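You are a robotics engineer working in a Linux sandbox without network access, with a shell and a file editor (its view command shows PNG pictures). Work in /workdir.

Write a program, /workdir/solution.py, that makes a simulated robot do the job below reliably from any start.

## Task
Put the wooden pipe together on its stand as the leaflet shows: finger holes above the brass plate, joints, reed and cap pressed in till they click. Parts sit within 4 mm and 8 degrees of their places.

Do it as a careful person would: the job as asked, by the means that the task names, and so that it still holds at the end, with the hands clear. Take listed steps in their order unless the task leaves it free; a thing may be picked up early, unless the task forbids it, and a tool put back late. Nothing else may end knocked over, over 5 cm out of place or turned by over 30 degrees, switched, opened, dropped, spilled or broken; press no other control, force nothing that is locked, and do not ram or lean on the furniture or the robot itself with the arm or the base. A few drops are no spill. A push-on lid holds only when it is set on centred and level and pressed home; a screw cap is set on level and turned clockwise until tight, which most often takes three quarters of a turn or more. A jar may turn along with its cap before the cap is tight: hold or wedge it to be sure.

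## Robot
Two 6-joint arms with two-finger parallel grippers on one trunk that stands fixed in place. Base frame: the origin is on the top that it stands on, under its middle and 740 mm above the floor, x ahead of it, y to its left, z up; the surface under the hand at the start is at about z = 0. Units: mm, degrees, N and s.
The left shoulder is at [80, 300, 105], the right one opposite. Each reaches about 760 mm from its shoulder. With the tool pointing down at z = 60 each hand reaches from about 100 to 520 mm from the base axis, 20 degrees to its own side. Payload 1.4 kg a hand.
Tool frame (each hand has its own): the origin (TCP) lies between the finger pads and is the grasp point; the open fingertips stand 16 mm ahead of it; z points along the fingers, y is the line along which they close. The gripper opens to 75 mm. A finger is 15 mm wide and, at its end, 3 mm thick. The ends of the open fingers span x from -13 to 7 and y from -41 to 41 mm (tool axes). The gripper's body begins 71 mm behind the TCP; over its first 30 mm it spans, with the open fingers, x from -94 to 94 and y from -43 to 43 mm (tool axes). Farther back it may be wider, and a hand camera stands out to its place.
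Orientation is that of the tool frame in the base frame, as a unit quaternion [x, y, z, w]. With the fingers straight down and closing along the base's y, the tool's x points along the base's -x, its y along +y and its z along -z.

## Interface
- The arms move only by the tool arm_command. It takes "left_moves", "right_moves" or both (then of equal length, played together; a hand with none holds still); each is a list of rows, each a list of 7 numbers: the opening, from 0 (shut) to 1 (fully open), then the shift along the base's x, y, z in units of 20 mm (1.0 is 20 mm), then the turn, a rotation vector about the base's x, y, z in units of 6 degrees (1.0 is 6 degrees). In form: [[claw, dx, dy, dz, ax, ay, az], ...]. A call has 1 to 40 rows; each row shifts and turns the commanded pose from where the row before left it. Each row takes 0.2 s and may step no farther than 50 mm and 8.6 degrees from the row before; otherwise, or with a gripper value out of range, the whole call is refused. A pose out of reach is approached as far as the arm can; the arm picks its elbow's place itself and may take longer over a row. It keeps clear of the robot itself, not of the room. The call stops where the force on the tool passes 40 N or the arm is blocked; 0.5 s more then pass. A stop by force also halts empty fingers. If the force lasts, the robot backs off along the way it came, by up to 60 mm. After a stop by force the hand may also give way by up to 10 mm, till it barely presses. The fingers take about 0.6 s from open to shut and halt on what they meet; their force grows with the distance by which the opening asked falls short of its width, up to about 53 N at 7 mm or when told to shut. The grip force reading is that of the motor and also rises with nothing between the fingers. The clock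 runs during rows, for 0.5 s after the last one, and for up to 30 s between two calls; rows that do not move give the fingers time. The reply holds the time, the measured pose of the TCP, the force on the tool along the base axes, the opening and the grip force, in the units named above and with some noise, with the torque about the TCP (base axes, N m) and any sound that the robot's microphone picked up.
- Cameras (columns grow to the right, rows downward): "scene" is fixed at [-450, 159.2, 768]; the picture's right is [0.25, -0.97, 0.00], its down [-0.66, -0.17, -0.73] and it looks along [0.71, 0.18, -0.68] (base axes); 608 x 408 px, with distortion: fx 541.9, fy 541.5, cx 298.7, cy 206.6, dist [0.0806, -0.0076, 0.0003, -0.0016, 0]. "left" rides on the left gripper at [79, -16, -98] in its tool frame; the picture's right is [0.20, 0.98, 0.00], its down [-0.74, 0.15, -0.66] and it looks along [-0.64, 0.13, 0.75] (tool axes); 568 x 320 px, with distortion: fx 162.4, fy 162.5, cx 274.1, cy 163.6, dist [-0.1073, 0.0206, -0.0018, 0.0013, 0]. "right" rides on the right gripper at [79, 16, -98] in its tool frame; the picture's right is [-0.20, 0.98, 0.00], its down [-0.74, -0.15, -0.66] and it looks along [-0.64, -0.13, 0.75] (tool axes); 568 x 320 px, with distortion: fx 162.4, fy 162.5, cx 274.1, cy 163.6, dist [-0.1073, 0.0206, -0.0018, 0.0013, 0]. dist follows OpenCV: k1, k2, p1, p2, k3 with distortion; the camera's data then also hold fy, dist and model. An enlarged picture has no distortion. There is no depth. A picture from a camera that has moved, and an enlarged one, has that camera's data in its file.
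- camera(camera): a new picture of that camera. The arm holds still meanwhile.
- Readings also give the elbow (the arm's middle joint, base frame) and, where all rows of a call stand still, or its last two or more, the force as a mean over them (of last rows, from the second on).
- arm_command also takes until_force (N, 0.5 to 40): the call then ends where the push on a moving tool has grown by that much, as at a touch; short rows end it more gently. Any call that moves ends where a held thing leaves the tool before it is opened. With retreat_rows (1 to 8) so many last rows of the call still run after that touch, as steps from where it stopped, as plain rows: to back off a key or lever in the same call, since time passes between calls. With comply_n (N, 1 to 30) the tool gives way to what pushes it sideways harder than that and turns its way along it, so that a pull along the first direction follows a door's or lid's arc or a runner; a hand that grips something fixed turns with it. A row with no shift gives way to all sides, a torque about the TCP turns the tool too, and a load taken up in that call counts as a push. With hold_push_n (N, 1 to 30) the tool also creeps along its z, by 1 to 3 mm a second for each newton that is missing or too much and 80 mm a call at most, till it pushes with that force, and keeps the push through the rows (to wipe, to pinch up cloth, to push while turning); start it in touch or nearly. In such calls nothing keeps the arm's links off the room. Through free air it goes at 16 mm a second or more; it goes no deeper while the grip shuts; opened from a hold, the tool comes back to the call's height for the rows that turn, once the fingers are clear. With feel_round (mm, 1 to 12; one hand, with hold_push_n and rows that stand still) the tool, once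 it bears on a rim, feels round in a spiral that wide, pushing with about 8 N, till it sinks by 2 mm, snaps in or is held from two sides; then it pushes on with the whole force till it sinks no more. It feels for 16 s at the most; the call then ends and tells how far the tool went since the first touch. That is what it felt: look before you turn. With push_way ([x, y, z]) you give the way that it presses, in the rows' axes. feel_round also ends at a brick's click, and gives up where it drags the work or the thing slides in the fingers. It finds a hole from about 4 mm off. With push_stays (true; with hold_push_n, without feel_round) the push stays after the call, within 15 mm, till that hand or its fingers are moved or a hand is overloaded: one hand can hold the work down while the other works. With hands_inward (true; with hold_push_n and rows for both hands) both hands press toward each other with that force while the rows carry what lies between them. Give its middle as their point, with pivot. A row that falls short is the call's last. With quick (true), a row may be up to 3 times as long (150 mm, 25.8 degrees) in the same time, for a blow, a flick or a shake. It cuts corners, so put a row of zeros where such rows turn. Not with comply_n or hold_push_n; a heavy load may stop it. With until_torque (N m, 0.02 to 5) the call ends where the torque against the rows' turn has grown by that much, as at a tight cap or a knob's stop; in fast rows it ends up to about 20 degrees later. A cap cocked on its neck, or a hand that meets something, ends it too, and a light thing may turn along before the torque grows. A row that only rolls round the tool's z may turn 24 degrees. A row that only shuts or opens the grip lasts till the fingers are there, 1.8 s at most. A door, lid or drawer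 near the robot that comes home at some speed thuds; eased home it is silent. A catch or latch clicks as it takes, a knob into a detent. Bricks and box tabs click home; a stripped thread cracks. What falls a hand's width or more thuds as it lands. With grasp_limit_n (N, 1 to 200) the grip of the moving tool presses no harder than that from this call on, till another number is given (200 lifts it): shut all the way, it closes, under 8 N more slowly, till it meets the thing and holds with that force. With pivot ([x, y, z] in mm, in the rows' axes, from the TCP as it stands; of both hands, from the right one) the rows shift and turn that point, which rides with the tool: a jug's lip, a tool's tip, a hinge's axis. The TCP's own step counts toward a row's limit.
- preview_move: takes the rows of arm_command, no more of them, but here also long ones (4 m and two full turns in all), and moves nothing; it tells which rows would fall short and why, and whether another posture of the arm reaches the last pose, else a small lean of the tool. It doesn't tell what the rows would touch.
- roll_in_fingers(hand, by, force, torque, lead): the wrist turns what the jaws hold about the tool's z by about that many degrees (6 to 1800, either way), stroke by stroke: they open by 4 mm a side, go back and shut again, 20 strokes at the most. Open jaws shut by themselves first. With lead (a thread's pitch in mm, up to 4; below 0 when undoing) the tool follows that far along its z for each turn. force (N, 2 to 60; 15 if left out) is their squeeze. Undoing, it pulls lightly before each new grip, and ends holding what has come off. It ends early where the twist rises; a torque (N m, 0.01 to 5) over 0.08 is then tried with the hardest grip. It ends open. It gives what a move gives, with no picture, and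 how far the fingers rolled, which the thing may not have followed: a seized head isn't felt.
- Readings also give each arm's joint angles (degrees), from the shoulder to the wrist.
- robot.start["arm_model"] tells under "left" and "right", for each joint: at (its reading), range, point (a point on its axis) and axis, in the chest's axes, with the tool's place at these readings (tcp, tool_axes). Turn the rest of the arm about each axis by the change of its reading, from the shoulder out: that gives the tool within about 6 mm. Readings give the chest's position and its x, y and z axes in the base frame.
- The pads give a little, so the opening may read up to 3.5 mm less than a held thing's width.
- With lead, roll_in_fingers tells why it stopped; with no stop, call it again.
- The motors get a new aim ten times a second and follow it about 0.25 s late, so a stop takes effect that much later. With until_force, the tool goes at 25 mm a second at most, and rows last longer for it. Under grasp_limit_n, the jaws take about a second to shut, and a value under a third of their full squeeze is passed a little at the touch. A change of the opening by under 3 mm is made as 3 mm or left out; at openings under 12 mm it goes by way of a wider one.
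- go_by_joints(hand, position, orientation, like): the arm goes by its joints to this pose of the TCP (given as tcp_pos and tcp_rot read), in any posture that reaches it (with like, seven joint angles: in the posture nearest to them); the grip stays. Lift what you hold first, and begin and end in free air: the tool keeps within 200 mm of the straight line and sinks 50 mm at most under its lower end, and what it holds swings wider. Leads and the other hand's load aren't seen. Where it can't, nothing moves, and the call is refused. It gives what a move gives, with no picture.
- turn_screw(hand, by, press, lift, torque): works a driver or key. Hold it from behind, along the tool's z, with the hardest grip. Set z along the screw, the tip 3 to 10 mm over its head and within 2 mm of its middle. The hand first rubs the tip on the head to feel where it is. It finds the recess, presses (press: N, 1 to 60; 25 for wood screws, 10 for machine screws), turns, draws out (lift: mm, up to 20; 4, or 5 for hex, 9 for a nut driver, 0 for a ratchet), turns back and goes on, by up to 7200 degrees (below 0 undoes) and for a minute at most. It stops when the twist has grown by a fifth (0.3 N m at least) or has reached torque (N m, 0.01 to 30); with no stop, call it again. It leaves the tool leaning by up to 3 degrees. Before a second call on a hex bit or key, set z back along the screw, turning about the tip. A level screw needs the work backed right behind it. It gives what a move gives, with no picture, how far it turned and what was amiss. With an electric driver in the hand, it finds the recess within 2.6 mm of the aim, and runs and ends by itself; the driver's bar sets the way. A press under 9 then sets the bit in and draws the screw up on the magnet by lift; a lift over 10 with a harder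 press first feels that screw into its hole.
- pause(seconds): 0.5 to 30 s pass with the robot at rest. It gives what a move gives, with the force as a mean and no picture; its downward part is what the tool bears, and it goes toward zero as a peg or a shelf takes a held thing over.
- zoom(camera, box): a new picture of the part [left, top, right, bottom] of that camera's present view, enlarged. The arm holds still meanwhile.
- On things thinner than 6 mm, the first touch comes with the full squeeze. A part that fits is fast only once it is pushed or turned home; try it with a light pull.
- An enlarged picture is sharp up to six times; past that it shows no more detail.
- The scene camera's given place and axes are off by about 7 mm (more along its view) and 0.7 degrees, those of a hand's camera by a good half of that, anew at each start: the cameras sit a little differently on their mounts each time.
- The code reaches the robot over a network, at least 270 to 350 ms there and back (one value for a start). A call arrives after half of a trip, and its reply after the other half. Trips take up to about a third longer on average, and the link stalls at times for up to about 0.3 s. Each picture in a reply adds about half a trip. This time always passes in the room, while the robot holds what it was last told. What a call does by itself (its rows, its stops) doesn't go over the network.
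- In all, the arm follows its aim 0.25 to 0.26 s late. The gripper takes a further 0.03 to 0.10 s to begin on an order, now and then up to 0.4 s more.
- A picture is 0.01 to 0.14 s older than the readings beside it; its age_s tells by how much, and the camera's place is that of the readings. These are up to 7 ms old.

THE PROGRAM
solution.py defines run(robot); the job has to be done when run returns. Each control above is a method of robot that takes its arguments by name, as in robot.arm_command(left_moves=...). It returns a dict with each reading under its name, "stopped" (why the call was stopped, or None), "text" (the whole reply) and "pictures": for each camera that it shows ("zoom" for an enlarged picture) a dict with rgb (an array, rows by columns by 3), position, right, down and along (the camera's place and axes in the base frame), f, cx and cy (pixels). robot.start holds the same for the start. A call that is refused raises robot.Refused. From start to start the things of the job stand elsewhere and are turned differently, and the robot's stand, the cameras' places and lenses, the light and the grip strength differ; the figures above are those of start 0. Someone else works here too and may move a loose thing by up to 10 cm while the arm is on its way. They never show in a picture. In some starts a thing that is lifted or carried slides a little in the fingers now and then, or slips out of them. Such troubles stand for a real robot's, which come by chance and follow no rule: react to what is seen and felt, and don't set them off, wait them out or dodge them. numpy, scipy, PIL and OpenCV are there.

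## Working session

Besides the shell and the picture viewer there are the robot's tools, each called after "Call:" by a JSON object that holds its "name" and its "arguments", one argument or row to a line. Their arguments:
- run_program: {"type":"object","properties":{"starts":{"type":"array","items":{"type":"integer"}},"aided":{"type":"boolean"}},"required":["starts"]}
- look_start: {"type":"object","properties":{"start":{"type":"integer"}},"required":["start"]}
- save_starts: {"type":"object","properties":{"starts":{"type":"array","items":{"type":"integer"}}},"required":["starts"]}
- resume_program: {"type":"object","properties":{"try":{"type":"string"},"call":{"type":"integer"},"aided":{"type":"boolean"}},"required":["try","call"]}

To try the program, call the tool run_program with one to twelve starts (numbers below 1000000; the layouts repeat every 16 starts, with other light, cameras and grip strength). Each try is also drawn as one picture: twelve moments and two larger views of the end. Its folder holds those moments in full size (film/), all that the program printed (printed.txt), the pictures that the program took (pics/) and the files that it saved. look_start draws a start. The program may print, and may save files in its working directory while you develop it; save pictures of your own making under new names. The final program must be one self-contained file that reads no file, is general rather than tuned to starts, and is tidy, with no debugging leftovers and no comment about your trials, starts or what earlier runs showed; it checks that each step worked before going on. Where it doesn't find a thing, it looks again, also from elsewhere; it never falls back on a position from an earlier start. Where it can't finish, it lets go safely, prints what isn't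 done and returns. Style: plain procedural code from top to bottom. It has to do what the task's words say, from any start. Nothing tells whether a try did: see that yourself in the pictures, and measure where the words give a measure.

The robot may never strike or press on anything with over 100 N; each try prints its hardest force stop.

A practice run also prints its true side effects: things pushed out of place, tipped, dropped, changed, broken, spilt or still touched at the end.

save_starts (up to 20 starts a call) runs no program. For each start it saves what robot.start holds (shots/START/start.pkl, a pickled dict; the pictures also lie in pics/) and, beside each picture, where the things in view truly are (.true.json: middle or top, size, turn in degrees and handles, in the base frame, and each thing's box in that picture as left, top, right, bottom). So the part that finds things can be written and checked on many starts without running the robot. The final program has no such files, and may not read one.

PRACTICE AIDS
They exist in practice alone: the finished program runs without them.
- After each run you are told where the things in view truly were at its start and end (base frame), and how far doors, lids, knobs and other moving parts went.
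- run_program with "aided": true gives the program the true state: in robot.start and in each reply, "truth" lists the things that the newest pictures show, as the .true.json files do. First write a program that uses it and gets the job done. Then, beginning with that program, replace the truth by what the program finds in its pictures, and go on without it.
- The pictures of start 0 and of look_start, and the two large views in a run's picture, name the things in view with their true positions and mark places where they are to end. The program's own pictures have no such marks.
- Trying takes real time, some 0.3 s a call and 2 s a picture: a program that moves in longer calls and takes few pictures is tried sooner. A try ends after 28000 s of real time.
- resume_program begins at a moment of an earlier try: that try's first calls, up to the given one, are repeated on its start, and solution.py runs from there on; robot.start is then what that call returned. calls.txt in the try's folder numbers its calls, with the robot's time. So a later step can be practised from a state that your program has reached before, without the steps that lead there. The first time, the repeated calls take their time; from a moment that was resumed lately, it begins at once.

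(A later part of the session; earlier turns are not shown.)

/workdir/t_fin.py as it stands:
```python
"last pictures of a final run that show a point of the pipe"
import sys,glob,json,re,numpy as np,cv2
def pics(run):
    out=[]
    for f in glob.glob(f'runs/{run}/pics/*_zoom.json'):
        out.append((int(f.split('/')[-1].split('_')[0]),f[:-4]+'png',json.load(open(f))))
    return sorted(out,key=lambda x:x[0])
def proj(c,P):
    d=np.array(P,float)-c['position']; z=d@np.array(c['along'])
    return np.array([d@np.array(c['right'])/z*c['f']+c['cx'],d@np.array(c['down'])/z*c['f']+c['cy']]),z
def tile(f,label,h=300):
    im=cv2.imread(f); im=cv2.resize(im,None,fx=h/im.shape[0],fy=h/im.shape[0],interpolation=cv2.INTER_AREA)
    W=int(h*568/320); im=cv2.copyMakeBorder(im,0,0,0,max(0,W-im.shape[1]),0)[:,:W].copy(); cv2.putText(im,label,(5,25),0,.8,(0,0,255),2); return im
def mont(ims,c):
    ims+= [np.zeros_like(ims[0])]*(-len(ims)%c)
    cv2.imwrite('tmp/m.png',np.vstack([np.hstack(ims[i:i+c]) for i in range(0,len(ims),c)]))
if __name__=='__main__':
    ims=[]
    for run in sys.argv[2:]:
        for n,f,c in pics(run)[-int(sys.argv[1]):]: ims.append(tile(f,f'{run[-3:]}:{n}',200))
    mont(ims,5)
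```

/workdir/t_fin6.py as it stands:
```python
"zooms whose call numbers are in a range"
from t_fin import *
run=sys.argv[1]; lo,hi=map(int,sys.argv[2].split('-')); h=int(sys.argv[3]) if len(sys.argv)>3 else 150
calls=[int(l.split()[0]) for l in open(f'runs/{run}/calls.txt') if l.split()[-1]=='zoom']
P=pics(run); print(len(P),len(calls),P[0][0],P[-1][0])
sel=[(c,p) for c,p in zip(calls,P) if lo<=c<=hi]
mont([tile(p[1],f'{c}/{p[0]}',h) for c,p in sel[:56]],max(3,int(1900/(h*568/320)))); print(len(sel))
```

View /workdir/tmp/m1.png

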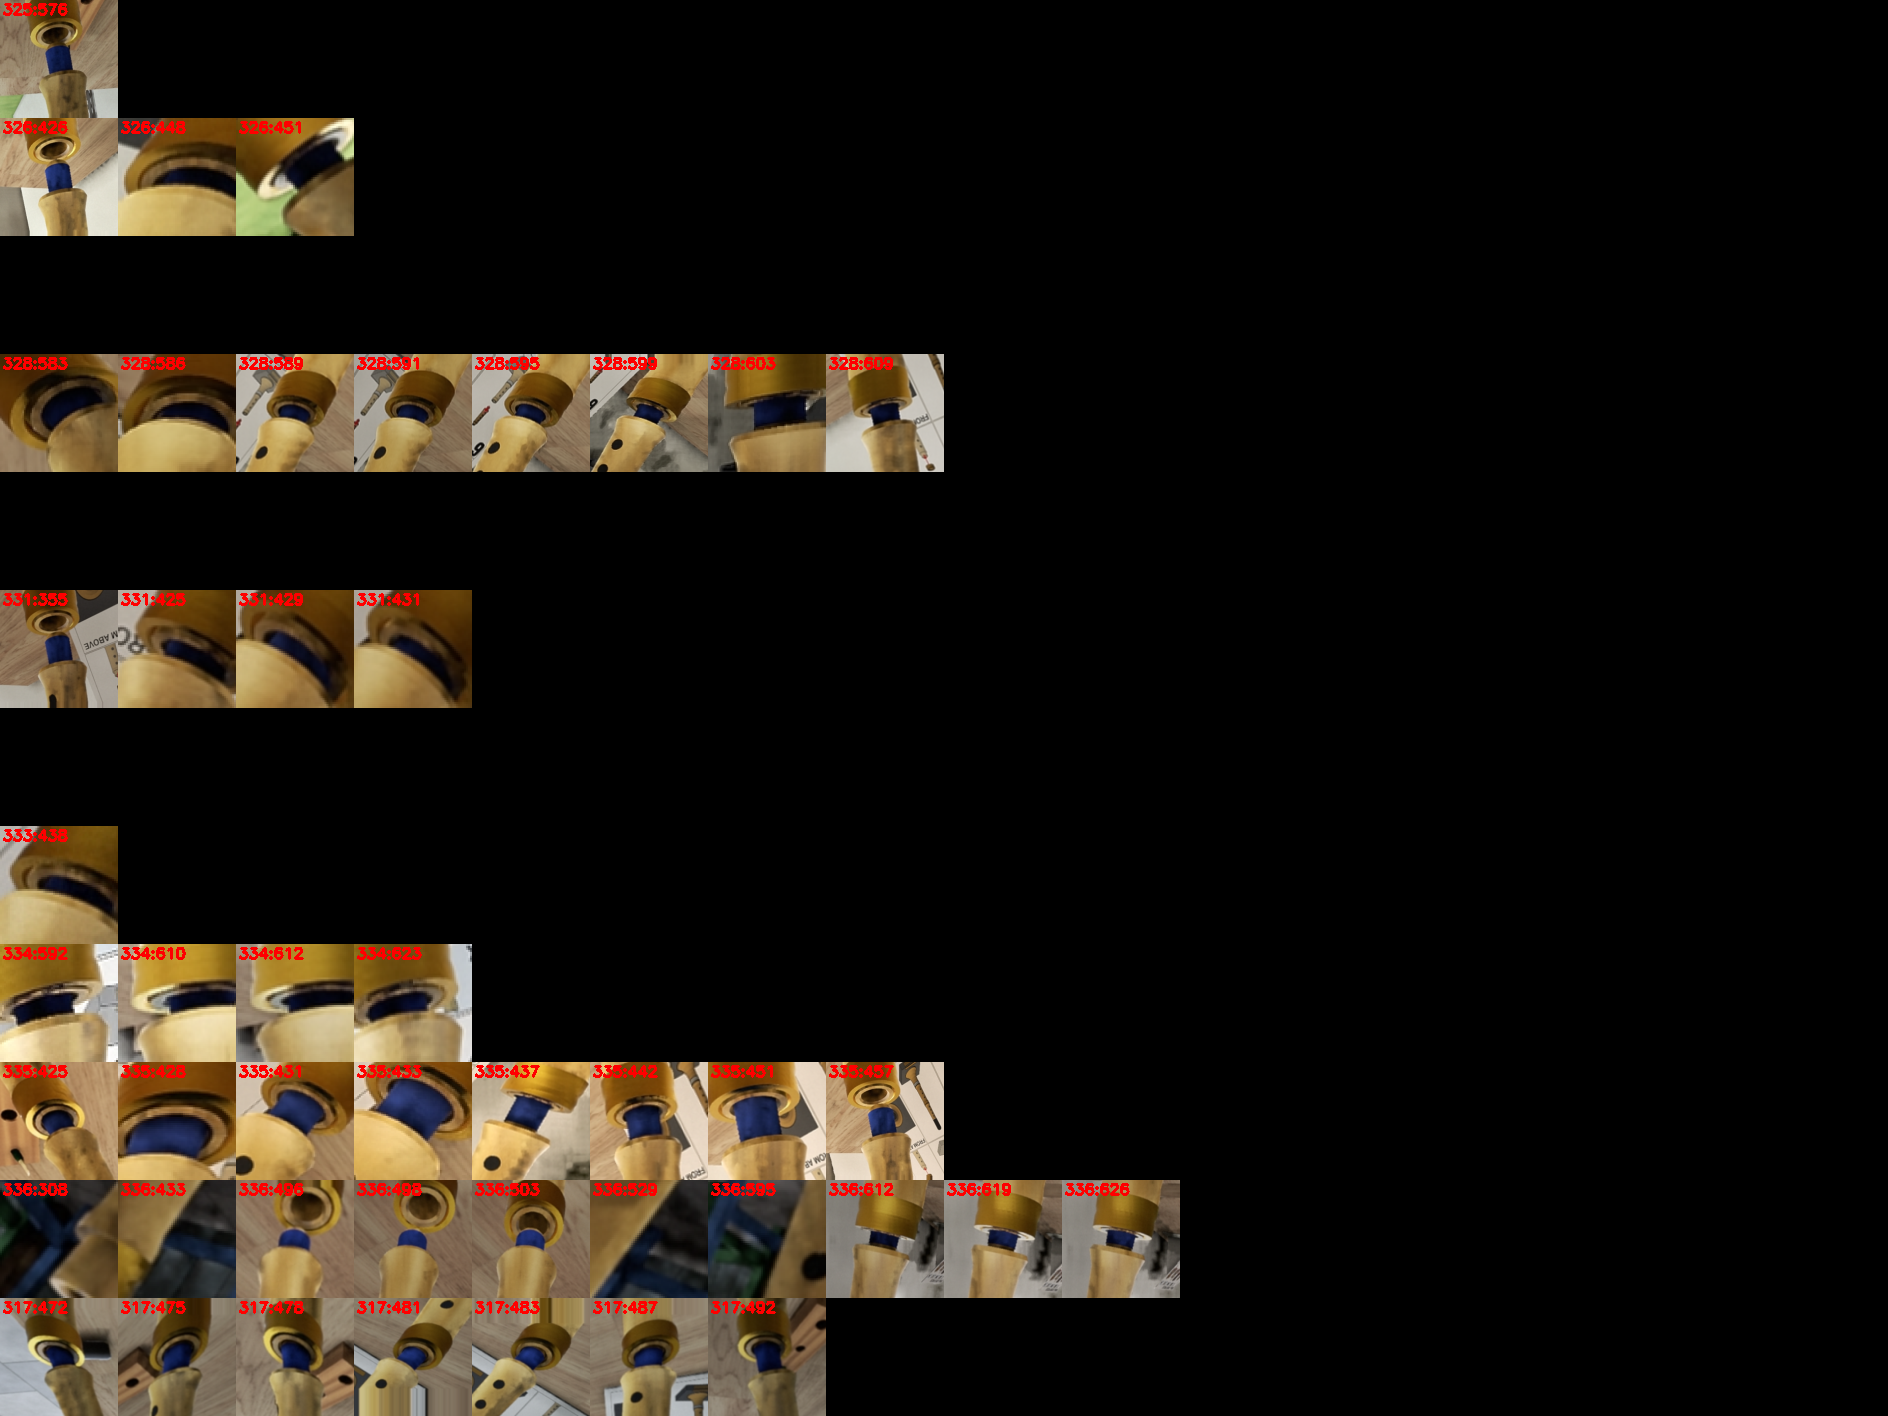

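View /workdir/tmp/m.png

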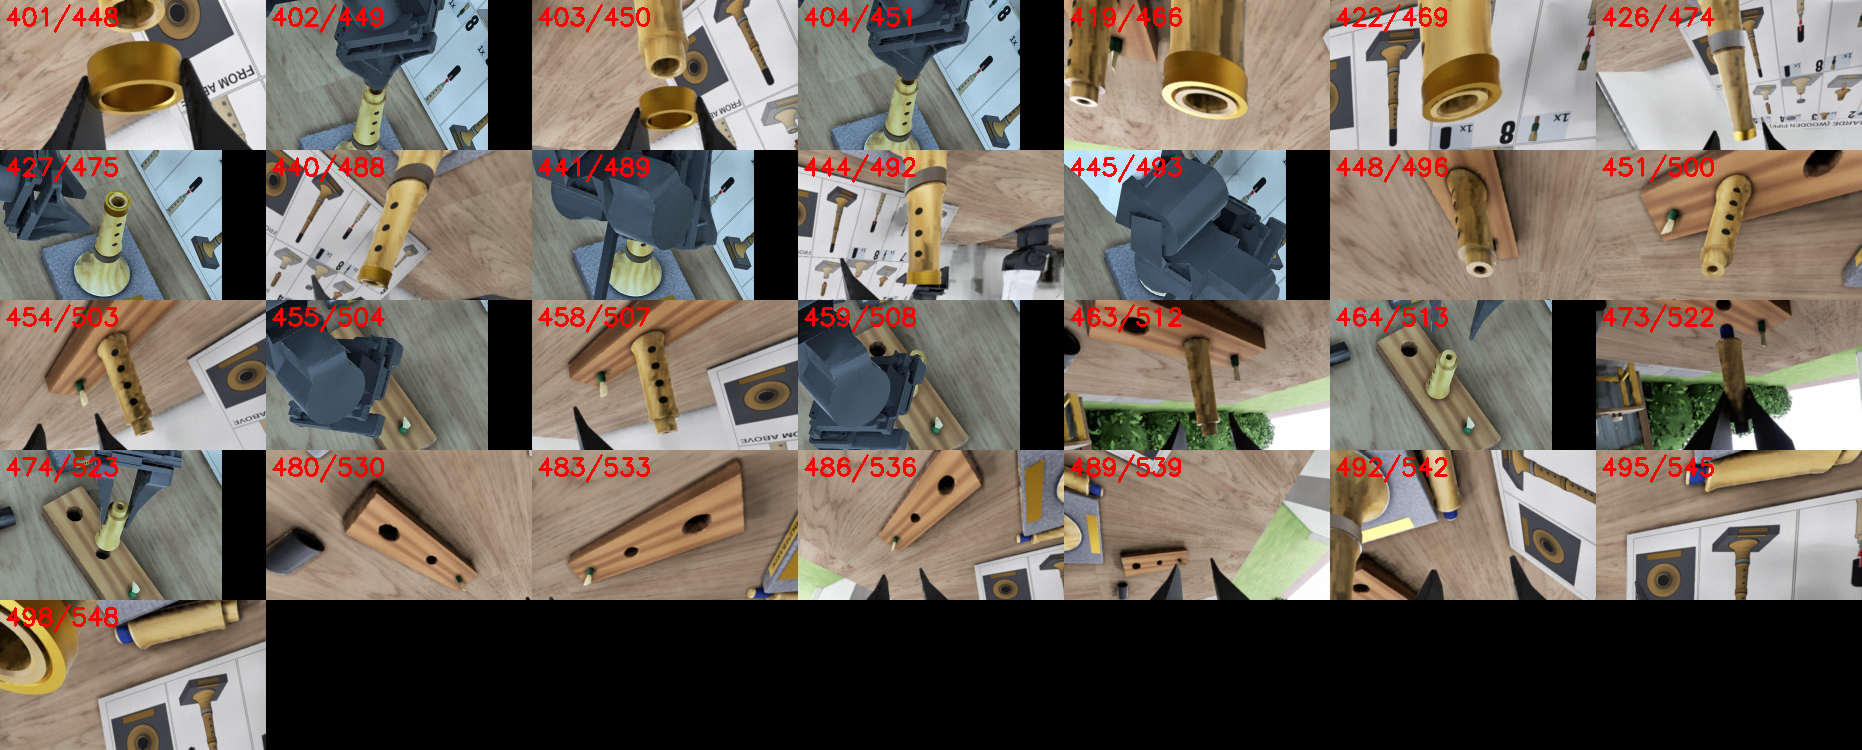

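```bash
cd /workdir && python3 t_fin6.py 034_start330 492-584 190; sed -n 484,965p solution.py
```

```text
173 173 1 636
31

# ---------------------------------------------------------------- pictures

TONES = np.array([[1 / 3, 1 / 3, 1 / 3], [1.2, -1.2, 0], [0.6, 0.6, -1.2]], np.float32)
SHADES = np.array([[1 / 3, 1 / 3, 1 / 3], [1, -1, 0], [0, 1, -1]], np.float32)
TABLE = patch(np.arange(150, 451, 15), np.arange(-450, 451, 15), 0)
TINTS = np.arange(-0.05, 0.41, 0.01)


def given_pose(raw):
    axes = np.array([raw["right"], raw["down"], raw["along"]]).T
    return pose(Rotation.from_matrix(axes).as_matrix(), raw["position"])


def read_picture(w, raw, by_hand):
    """An undistorted picture with its edge maps and the posture it was taken in."""
    joints = solve_joints(given_pose(raw) @ inverse(w.mount), w.base, True) if by_hand else w.joints
    tones = cv2.GaussianBlur(25 * np.sqrt(raw["rgb"].astype(np.float32) + 10) @ TONES.T, (0, 0), 0.8)
    dx, dy = cv2.Sobel(tones, -1, 1, 0) / 8, cv2.Sobel(tones, -1, 0, 1) / 8
    grain = np.dstack([(dx * dx - dy * dy).sum(2), (2 * dx * dy).sum(2)])
    grain /= np.linalg.norm(grain, axis=2, keepdims=True) + 40
    pic = SimpleNamespace(rgb=raw["rgb"], tones=tones, grain=cv2.GaussianBlur(grain, (0, 0), 1.2), focal=raw["f"],
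                          centre=np.array([raw["cx"], raw["cy"]]), by_hand=by_hand, joints=joints,
                          opening=w.opening, colours=None)
    pic.tint = table_tint(w, pic)
    return pic


def table_tint(w, pic):
    """The redness and yellowness that a camera gives the table: the commonest warm ones that it has seen there."""
    uv = pixels(pic, carry(inverse(camera_of(w, pic.joints, pic.by_hand)), TABLE))
    seen = np.log(sample(pic.rgb, uv[within(pic, uv)]) + 12.0) @ SHADES[1:].T
    w.tints[int(pic.by_hand)] += np.histogram2d(*seen.T, [np.r_[TINTS, 0.41] - 0.005] * 2)[0]
    tints = np.column_stack(grid(TINTS, TINTS))
    counts = cv2.GaussianBlur(w.tints[int(pic.by_hand)], (0, 0), 1.5).ravel()
    return tints[np.argmax(counts * np.exp(6 * np.minimum(tints.sum(1), 0.45)))]


def camera_of(w, joints, by_hand=True):
    by_hand = np.asarray(by_hand)[..., None, None]
    return np.where(by_hand, true_tool(w, joints) @ moved(w.mount, w.errors[MOUNT]), moved(w.scene, w.errors[SCENE]))


def pixels(pic, points):
    """Where points of the camera's frame show."""
    return points[..., :2] / np.maximum(points[..., 2:], 1e-3) * pic.focal + pic.centre


def within(pic, uv, border=3):
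    return ((uv > border) & (uv < np.array(pic.rgb.shape[1::-1]) - 1 - border)).all(-1)


def sample(image, uv):
    flat = np.clip(uv, -1e4, 1e4).reshape(-1, 2).astype(np.float32)
    rows = np.resize(flat, (len(flat) // 1024 + 1, 1024, 2))
    values = cv2.remap(image, rows, None, cv2.INTER_LINEAR).reshape(rows.shape[0] * 1024, -1)
    return values[:len(flat)].reshape(uv.shape[:-1] + image.shape[2:])


def in_sight(w, name, points, eye, joints, opening):
    """Which points of a thing are hidden neither by the robot nor by other things."""
    balls = robot_balls(w, joints, opening)
    hidden = behind_balls(balls[np.linalg.norm(balls[:, :3] - eye, axis=1) > balls[:, 3] + 15], points, eye).any(1)
    for other in w.things:
        T, form = place_of(w, other), SHAPES[other]
        if other != name and behind_balls(np.c_[carry(T, [form.middle]), form.size], points, eye).any():
            hidden |= behind_solids(form.solids, carry(inverse(T), points), carry(inverse(T), [eye])[0])
    return ~hidden


def robot_balls(w, joints, opening):
    chain = true_frames(w, joints)
    return np.r_[placed(chain[-1], finger_balls(opening)), body_balls(w, chain), w.idle] + [0, 0, 0, 1.5]


def shown_edges(w, pic, name, seen):
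    """The outline of a thing whose pose in the camera's frame is seen, and the share of it that shows."""
    camera = camera_of(w, pic.joints, pic.by_hand)
    step = max(3 * np.linalg.norm(seen[:3, 3]) / pic.focal, SHAPES[name].size / 30)
    points, directions = outline(name, inverse(seen)[:3, 3], step)
    keep = within(pic, pixels(pic, carry(seen, points)))
    keep[keep] = in_sight(w, name, carry(camera @ seen, points[keep]), camera[:3, 3], pic.joints, pic.opening)
    return points[keep], directions[keep], keep.sum() / max(len(keep), 1)


def edges_in_picture(pic, seen, points, directions):
    """Pixels and normals of edge points."""
    uv = pixels(pic, carry(seen, points))
    return uv, unit(pixels(pic, carry(seen, points + 0.05 * directions)) - uv)[..., ::-1] * [1, -1]


def grain_match(pic, uv, normals):
    """How well the picture's edges run along an outline."""
    doubled = np.stack([normals[..., 0] ** 2 - normals[..., 1] ** 2, 2 * normals.prod(-1)], -1)
    return (sample(pic.grain, uv) * doubled).sum(-1).mean(-1)


def nearest_edges(pic, uv, normals, reach):
    """The offset along each normal to the likeliest edge, and a weight for it."""
    steps = np.arange(-reach - 2, reach + 3)
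    line = uv[:, None] + normals[:, None] * steps[:, None]
    aside = normals[:, None, ::-1] * [1.5, -1.5]
    tones = sample(pic.tones, np.array([line - aside, line, line + aside])).mean(0)
    slope = np.linalg.norm(tones[:, 2:] - tones[:, :-2], axis=2) / 2
    here, steps = slope[:, 1:-1], steps[2:-2]
    merit = (here >= slope[:, :-2]) * (here >= slope[:, 2:]) * here / (here + 12) * np.exp(-(steps / reach) ** 2)
    best, row = merit.argmax(1), np.arange(len(uv))
    a, b, c = (slope[row, best + k] for k in range(3))
    offsets = steps[best] + np.clip(0.5 * (a - c) / np.minimum(a - 2 * b + c, -1e-6), -0.5, 0.5)
    return offsets, (merit[row, best] > 0) * within(pic, uv) * b * b / (b * b + 16)


def slide(pic, seen, uv, normals, reach):
    """Swings a pose about the camera to where its outline matches best."""
    steps = np.arange(-(reach // 2), reach // 2 + 1) * 2.0
    shifts = np.column_stack(grid(steps, steps))
    every = len(uv) // 120 + 1
    merit = grain_match(pic, uv[::every] + shifts[:, None], normals[::every])
    best = shifts[np.argmax(merit * (1 - 0.15 * (shifts ** 2).sum(1) / reach ** 2))]
    rays = unit(np.c_[(uv.mean(0) + [[0, 0], best] - pic.centre) / pic.focal, [1, 1]])
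    return pose(Rotation.from_rotvec(np.cross(*rays)).as_matrix(), [0, 0, 0]) @ seen


def swim(pic, seen, spread, point):
    """By how many pixels a point of a thing may be off."""
    slopes = np.c_[np.eye(2), -point[:2] / point[2]] @ lever(point - seen[:3, 3])[:3] * pic.focal / point[2]
    return 3 * np.sqrt(np.linalg.eigvalsh(slopes @ spread @ slopes.T)[-1])


def fit_outline(w, pic, name, expected, spread, farthest=60):
    """Fits a thing's outline, from its expected pose in the camera's frame and that pose's covariance."""
    seen, form = expected, SHAPES[name]
    points, directions, share = shown_edges(w, pic, name, seen)
    if len(points) < 14:
        return None
    reach = int(min(swim(pic, seen, spread, carry(seen, points).mean(0)), farthest))
    if reach > 5:
        seen = slide(pic, seen, *edges_in_picture(pic, seen, points, directions), reach)
    prior = np.linalg.inv(spread)
    for k, reach in enumerate([8, 8, 6] * (reach > 10) + [5, 4, 3, 3, 2, 2, 2]):
        if k % 3 == 1:
            points, directions, share = shown_edges(w, pic, name, seen)
            if len(points) < 14:
                return None
        uv, normals = edges_in_picture(pic, seen, points, directions)
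        offsets, weights = nearest_edges(pic, uv, normals, reach)
        at = carry(seen, points)
        slopes = np.c_[normals, -(normals * at[:, :2]).sum(1) / at[:, 2]] * pic.focal / at[:, 2:]
        slopes = np.c_[slopes, np.radians(np.cross(at - seen[:3, 3], slopes))]
        step, pull = np.zeros(6), prior @ gap(expected, seen)
        for _ in range(3):
            trust = weights / (1 + ((offsets - slopes @ step) / (0.35 * reach)) ** 2) / reach
            information = slopes.T @ (slopes * trust[:, None])
            step = np.linalg.solve(information + prior, slopes.T @ (trust * offsets) + pull)
        before, seen = seen, moved(seen, step)
    middle, distance = at.mean(0), np.linalg.norm(at.mean(0))
    depth = unit(middle) * distance * (0.004 + 0.3 / np.linalg.norm(uv.std(0)))
    floor = np.diag([(0.1 + 0.001 * distance) ** 2] * 3 + [0.4 ** 2] * 3) * (50 if form.size > 200 else 1)
    floor[:3, :3] += np.outer(depth, depth)
    back = lever(before[:3, 3] - middle)
    information += 1e-4 * np.eye(6)
    return SimpleNamespace(
        seen=seen, about=before, offset=np.linalg.solve(information, slopes.T @ (trust * offsets)),
        information=np.linalg.inv(np.linalg.inv(information) + back @ floor @ back.T), share=share, count=len(uv),
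        score=np.mean(weights * (np.abs(offsets - slopes @ step) < 1)), grain=grain_match(pic, uv, normals),
        joints=pic.joints, by_hand=pic.by_hand)


# ---------------------------------------------------------------- where everything is

def clear_estimate(w):
    """things names each known thing's spot; faced holds those of which it is known which way they face."""
    w.errors, w.spread = ERRORS, np.diag(ERROR_SPREAD ** 2)
    w.things, w.spots, w.sightings, w.lost, w.faced = {}, [], [], {}, set()


def new_spot(name, T, slack, held=False):
    """An estimate of a thing's pose, unsure by slack; a held thing's pose is in the tool's frame."""
    arm = lever(-T[:3, :3] @ SHAPES[name].middle)
    spin = np.r_[0, 0, 0, T[:3, 2]] * SHAPES[name].turned  # an outline tells nothing of this turn
    root = arm @ (np.eye(6) - np.outer(spin, spin)) @ np.diag(slack)
    spread = root @ root.T + 0.1 * np.outer(spin, spin)
    return SimpleNamespace(pose=T, guess=T, slack=slack, spread=spread, prior=np.linalg.inv(spread), held=held,
                           coupling=np.zeros((6, len(ERRORS))), views=0)


def note(w, name, T, slack, held=False):
    """Starts a fresh estimate of a thing's pose."""
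    w.spots.append(new_spot(name, T, slack, held))
    w.things[name] = len(w.spots) - 1
    w.lost.pop(name, None)


def spot_of(w, name):
    return w.spots[w.things[name]]


def place_of(w, name):
    spot = spot_of(w, name)
    return true_tool(w, w.joints) @ spot.pose if spot.held else spot.pose


def predict(w, joints, by_hand, poses, held):
    """Poses in the camera's frame, with their slopes by the calibration and by the poses themselves."""
    chain, camera = true_frames(w, joints), camera_of(w, joints, by_hand)
    by_hand, held = (np.asarray(flag, float)[..., None, None] for flag in (by_hand, held))
    tool = chain[..., -1, :, :]
    thing = np.where(held, tool @ poses, poses)
    at = thing[..., :3, 3]
    by_arm = np.concatenate([joint_twists(chain, at) @ bend_terms(joints), lever(at - w.base[:3, 3])], -1)
    by_camera = lever(at - camera[..., :3, 3])
    slopes = [by_arm * (held - by_hand), -by_hand * by_camera @ axes_of(tool), (by_hand - 1) * by_camera]
    to_camera = flip(axes_of(camera))
    return (inverse(camera) @ thing, to_camera @ np.concatenate(slopes, -1),
            to_camera @ np.where(held, axes_of(tool), np.eye(6)))


def expect(w, pic, spot):
    """A thing's pose in the camera's frame, and its covariance."""
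    seen, by_errors, by_pose = predict(w, pic.joints, pic.by_hand, spot.pose, spot.held)
    by_errors = by_errors - by_pose @ spot.coupling
    spread = by_errors @ w.spread @ by_errors.T + by_pose @ spot.spread @ by_pose.T
    return seen, spread + np.diag([0.5] * 3 + [0.4] * 3) ** 2


def adjust(w):
    """Robust least squares over all sightings, for the calibration and all poses."""
    if not w.sightings:
        return
    index, joints, by_hand, about, offset, information = (
        np.array([getattr(s, key) for s in w.sightings])
        for key in ("spot", "joints", "by_hand", "about", "offset", "information"))
    poses, guesses, priors, held = (
        np.array([getattr(s, key) for s in w.spots]) for key in ("pose", "guess", "prior", "held"))
    count = len(ERRORS)
    for tolerance in (1000, 60, 15, 15):
        seen, by_errors, by_pose = predict(w, joints, by_hand, poses[index], held[index])
        miss = (offset - gap(seen, about))[..., None]
        slopes = np.concatenate([by_errors, by_pose, miss], -1)
        sums = np.zeros((len(poses), count + 7, count + 7))
        trusted = information / (1 + flip(miss) @ information @ miss / tolerance)
        np.add.at(sums, index, flip(slopes) @ trusted @ slopes)
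        own = np.linalg.inv(sums[:, count:-1, count:-1] + priors)
        coupling = own @ sums[:, count:-1, :count]
        pull = sums[:, count:-1, -1:] + priors @ gap(guesses, poses)[..., None]
        shared = (sums[:, :count, :count] - sums[:, :count, count:-1] @ coupling).sum(0)
        w.spread = np.linalg.inv(shared + np.diag(ERROR_SPREAD ** -2.0))
        step = w.spread @ ((sums[:, :count, -1:] - flip(coupling) @ pull).sum(0)[:, 0]
                           + (ERRORS - w.errors) / ERROR_SPREAD ** 2)
        w.errors = w.errors + step
        poses = moved(poses, (own @ pull)[..., 0] - coupling @ step)
    for spot, *values in zip(w.spots, poses, own, coupling):
        spot.pose, spot.spread, spot.coupling = values


# ---------------------------------------------------------------- finding things

def shades(pic):
    """Brightness, redness and yellowness of each pixel, as logarithms and against the table's."""
    values = np.log(cv2.GaussianBlur(pic.rgb.astype(np.float32), (0, 0), 1.0) + 12) @ SHADES.T
    few = values[::4, ::4].reshape(-1, 3)
    wood = few[np.linalg.norm(few[:, 1:] - pic.tint, axis=1) < 0.09]
    return values - np.float32(np.median(wood, 0) if len(wood) > 200 else [np.median(few[:, 0]), *pic.tint])


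def colour_maps(pic):
    """For each colour, the chance that a pixel has it rather than the table's or another."""
    if pic.colours is None:
        values = shades(pic)
        odds = {name: (1 + np.square((values - np.float32(mean)) / np.float32(spread)).sum(2) / 10) ** -6.5
                / np.float32(np.prod(spread)) for name, (mean, spread) in COLOURS.items()}
        odds["boxwood"] += odds.pop("lit boxwood")
        pic.colours = {name: odds[name] / (odds[name] + odds["table"] * (name != "table") + 4) for name in odds}
        ink = cv2.morphologyEx(values[..., 0], cv2.MORPH_BLACKHAT, np.ones((9, 9))) > 0.25
        pic.colours["white"] *= np.minimum(1, 20 * cv2.GaussianBlur(np.float32(ink), (0, 0), 16))
    return pic.colours


def free_pixels(w, pic, but=()):
    """A mask without the robot and without the things that are known."""
    to_camera = inverse(camera_of(w, pic.joints, pic.by_hand))
    mask = np.ones(pic.rgb.shape[:2], np.float32)
    for ball in placed(to_camera, robot_balls(w, pic.joints, pic.opening)):
        if ball[2] > ball[3] + 15:
            cv2.circle(mask, pixels(pic, ball[:3]).astype(int).tolist(), int(ball[3] * pic.focal / ball[2]), 0, -1)
    for other in w.things:
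        corners = carry(to_camera @ place_of(w, other), SHAPES[other].corners)
        corners = corners[corners[:, 2] > 10]
        if other not in but and len(corners):
            cv2.fillConvexPoly(mask, cv2.convexHull(pixels(pic, corners).astype(np.int32)), 0)
    return mask


def colour_match(pic, name, seen, mask=1):
    """How well a pose has the thing's colours inside and the table's around it."""
    form, maps = SHAPES[name], colour_maps(pic)

    def mean(image, points):
        return sample(image * mask, pixels(pic, carry(seen, points))).mean(-1)

    colour, points = form.paint[0]
    match = mean(maps[colour], points) * (0.4 + 0.6 * mean(maps["table"] * (1 - maps[colour]), form.halo)
                                          - 0.4 * mean(maps[colour], form.halo))
    for colour, points in form.paint[1:]:
        match = match * (0.6 + 0.4 * mean(maps[colour], points))
    return match


def proposals(w, pic, name, rest, centre, radius, mask):
    """The few poses within radius of centre at which the colours fit best."""
    form, to_camera = SHAPES[name], inverse(camera_of(w, pic.joints, pic.by_hand))
    colour, points = form.paint[0]
    anchor = carry(rest, points[len(points) // 2:])[0]
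    step, far = np.clip(form.size / 12, 2.5, 15), radius + form.size
    places = patch(*(np.arange(c - far, c + far, step) for c in centre[:2]), anchor[2])
    places = places[sample(colour_maps(pic)[colour] * mask, pixels(pic, carry(to_camera, places))) > 0.5]
    round_about = rest[2, 2] > 0.999 and form.turned
    yaws = np.arange(0, 360, 60 if round_about else 6 if form.size > 200 else 15)
    poses = pose(np.eye(3), places)[:, None] @ turn(Z, yaws) @ shift(*-anchor) @ rest
    poses = poses.reshape(-1, 4, 4)
    middles = carry(poses, [form.middle])[:, 0]
    keep = np.linalg.norm(middles[:, :2] - centre[:2], axis=1) < radius
    keep &= within(pic, pixels(pic, carry(to_camera, middles)), 8)
    if name == "leaflet":  # it stands ahead and shows its front to both the robot and the camera
        keep &= (middles[:, 0] > 200) & ((poses[:, :3, Y] * unit(middles)).sum(1) > 0.1)
        keep &= ((to_camera @ poses)[:, :3, :3] @ LEAFLET_BACK * unit(carry(to_camera, middles))).sum(1) > 0.2
    poses, middles = poses[keep], middles[keep]
    match = np.concatenate([colour_match(pic, name, to_camera @ part, mask)
                            for part in np.array_split(poses, len(poses) // 20000 + 1)])
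    best = []
    while len(match) and match.max() > 0.15 and len(best) < (16 if form.size > 200 else 4):
        k = match.argmax()
        best.append(poses[k])
        alike = round_about | ((poses[:, :3, :3] * poses[k, :3, :3]).sum((1, 2)) > 2.7)
        match[alike & (np.linalg.norm(middles - middles[k], axis=1) < min(form.size / 2, 40))] = 0
    return best


def seek(w, pic, name, rests, centre, radius, under=(), askew=False):
    """The best fit of a thing that rests within radius of centre, with its merit; or None.
    If it is askew, the rests only roughly give its height and tilt."""
    mask, camera, form = free_pixels(w, pic, under), camera_of(w, pic.joints, pic.by_hand), SHAPES[name]
    slack = [12] * 6 if askew else [3 + form.size / 20] * 2 + [0.5, 0.5, 0.5, 10]

    def fitted(T):
        fit = fit_outline(w, pic, name, *expect(w, pic, new_spot(name, T, slack)), farthest=12)
        if not fit or fit.share < (0.6 if form.size > 60 or name in RACKED else 0.8):
            return None
        fit.colour = colour_match(pic, name, fit.seen, mask)
        fit.merit = fit.score + fit.grain + 0.7 * fit.colour
        fit.pose = camera @ fit.seen
        if askew:
            return fit if -5 < carry(fit.pose, form.corners)[:, 2].min() < 35 else None
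        middle, yaw = carry(fit.pose, [form.middle])[0], gap(fit.pose, T)[5]
        fit.pose = shift(*middle[:2], 0) @ turn(Z, yaw) @ shift(*-carry(T, [form.middle])[0, :2], 0) @ T
        return fit

    fits = [fitted(T) for rest in rests for T in proposals(w, pic, name, rest, centre, radius, mask)]
    for _ in range(2):
        fits = sorted(filter(None, fits), key=lambda fit: -fit.merit)
        fits += [fitted(fit.pose) for fit in fits[:2]]
    return max(filter(None, fits), key=lambda fit: fit.merit, default=None)


# ---------------------------------------------------------------- keeping clear

MAST = [lathe((0, 0), (50, 0), (50, 110), (0, 110)),
        block(np.r_[ring(28, 100), ring(150, 700) - [105, 0, 0]])]
PEDESTAL = [lathe((0, -105), (45, -105), (45, 40), (0, 40)), block(mirrored((40, 105, -105), (40, 105, -47)))]
EASEL = [block(np.r_[on_board([-212, 212], [0, 300], 2), patch([-212, 212], [100], [0, 262])]),
         block(patch([-2000, 2000], [130, 900], [-50, 1500]))]  # and the wall behind it
FOLDED = 410
TIPS = np.tile(FINGER[:, 2] > -12, 2)


def room(solids, T, balls):
    """The gap between each ball and the nearest of these solids."""
    at = (balls[..., :3] - T[:3, 3]) @ T[:3, :3]
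    gaps = [np.full(at.shape[:-1], np.inf)]
    for solid in solids:
        if "walls" in solid:
            side = np.stack([np.hypot(at[..., 0], at[..., 1]), at[..., 2]], -1)
            gaps.append((side @ solid["walls"][:, :2].T + solid["walls"][:, 2]).max(-1))
        elif "planes" in solid:
            gaps.append((at @ solid["planes"][:, :3].T + solid["planes"][:, 3]).max(-1))
    return np.min(gaps, 0) - balls[..., 3]


def room_about(w, balls, but=()):
    """The gap between each ball and the things on the table, the mast and the other arm."""
    gaps = room([*MAST, w.idle_box], shift(*w.errors[BASE][:3]), balls)
    standing = {name: place_of(w, name) for name in w.things if not spot_of(w, name).held}
    for name, T in {**w.lost, **standing}.items():
        form = SHAPES[name]
        if name == "leaflet":
            gaps = np.minimum(gaps, room(EASEL, T, balls))
        elif name not in but:
            near = np.linalg.norm(balls[..., :3] - carry(T, [form.middle])[0], axis=-1) < form.size + balls[..., 3] + 40
            gaps[near] = np.minimum(gaps[near], room(form.solids, T, balls[near]))
    return gaps


def room_from_arm(chain, balls):
    """The gap between each ball and the arm's own pedestal and upper arm."""
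    at = (balls[..., :3] - chain[:, 1, None, :3, 3]) @ chain[:, 1, :3, :3]
    at[..., 2] -= np.clip(at[..., 2], 0, 240)
    from_upper_arm = np.linalg.norm(at, axis=-1) - 42 - balls[..., 3]
    return np.minimum(room(PEDESTAL, shift(*chain[0, 0, :3, 3]), balls), from_upper_arm)


def clearance(w, joints, opening):
    """For a row of postures, the room of the fingertips and of all the rest."""
    chain, read = true_frames(w, joints), frames(joints, w.base)
    parts = [finger_balls(opening)]
    for name in w.things:
        if spot_of(w, name).held:
            corners = carry(spot_of(w, name).pose, SHAPES[name].corners)
            parts.append(np.c_[corners, np.ones(len(corners))])
    balls = np.concatenate([placed(chain[:, -1], np.concatenate(parts)), body_balls(w, chain)], 1)
    gaps = room_about(w, balls)
    if "leaflet" not in w.things:  # till this tall thing is found, the arm stays folded
        gaps = np.minimum(gaps, FOLDED - np.linalg.norm(balls[..., :2] - w.base[:2, 3], axis=-1) - balls[..., 3])
    upper, hand = len(UPPER_ARM), len(UPPER_ARM) + len(FOREARM)
    gaps[:, :-upper] = np.minimum(gaps[:, :-upper], balls[:, :-upper, 2] - balls[:, :-upper, 3] - w.floor)
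    own = np.minimum(room_from_arm(chain, balls[:, :-hand]).min(1) + 8,
                     2 * room_from_arm(read, placed(read[:, -1], np.r_[parts[0], GRIPPER])).min(1))
    tips = np.r_[TIPS, np.zeros(gaps.shape[1] - len(TIPS), bool)]
    return gaps[:, tips].min(1), np.min([gaps[:, ~tips].min(1), own, wrist_radius(joints) / 3 - 8], 0)


def route(w, goal, margin):
    """Postures from the present one to goal that keep clear, by a lazily checked road map; or None."""
    ends = np.array([w.joints, goal])
    weights = np.array([1, 1, 0.8, 0.5, 0.4, 0.25])
    tight = np.minimum(*clearance(w, ends, w.opening)) - 1

    def free(joints):
        away = np.linalg.norm((joints[:, None] - ends) * weights, axis=2)
        return np.minimum(*clearance(w, joints, w.opening)) > np.minimum(margin, (tight + margin / 10 * away).min(1))

    def free_line(a, b):
        return free(np.linspace(a, b, int(np.linalg.norm((b - a) * weights) / 1.5) + 3)[1:-1]).all()

    if free_line(*ends):
        return list(ends)
    share = np.clip(w.random.uniform(-0.4, 1.4, (400, 1)), 0, 1)
    tools = true_tool(w, ends[0] + share * (ends[1] - ends[0]))
    lifts = w.random.normal([0, 0, 90, 0, 0, 0], [50, 50, 60, 10, 10, 10], (400, 6))
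    lifted = joints_for(w, moved(tools, lifts * w.random.uniform(0.3, 1.2, (400, 1))))
    tucked = (ends[0] + share * (ends[1] - ends[0])) * [1, 0.3, 0.3, 0.3, 0.5, 1] + [0, -20, 55, 30, 0, 0]
    nodes = np.r_[lifted, tucked + w.random.normal(0, 15, (400, 6))]
    nodes = w.random.permutation(nodes[leeway(nodes) > 2])
    nodes = np.r_[ends, nodes[free(nodes)][:150]]
    costs = np.linalg.norm((nodes[:, None] - nodes) * weights, axis=2) ** 1.5 + 25
    checked = set()
    for _ in range(400):
        came_from = dijkstra(costs, indices=0, return_predecessors=True)[1]
        if came_from[1] < 0:
            break
        path = [1]
        while path[0]:
            path.insert(0, came_from[path[0]])
        for a, b in zip(path, path[1:]):
            if (a, b) not in checked and not free_line(nodes[a], nodes[b]):
                costs[a, b] = costs[b, a] = 0
                break
            checked.add((a, b))
        else:
            kept = [0]
            while kept[-1] < len(path) - 1:
                i = kept[-1]
                kept.append(next(j for j in range(len(path) - 1, i, -1)
                                 if j == i + 1 or free_line(nodes[path[i]], nodes[path[j]])))
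            return [nodes[path[i]] for i in kept]
    return None


# ---------------------------------------------------------------- moving

MOST_LEAD = np.array([9, 9, 9, 2.5, 2.5, 2.5])  # how far the aim may lie off to make up for friction
```

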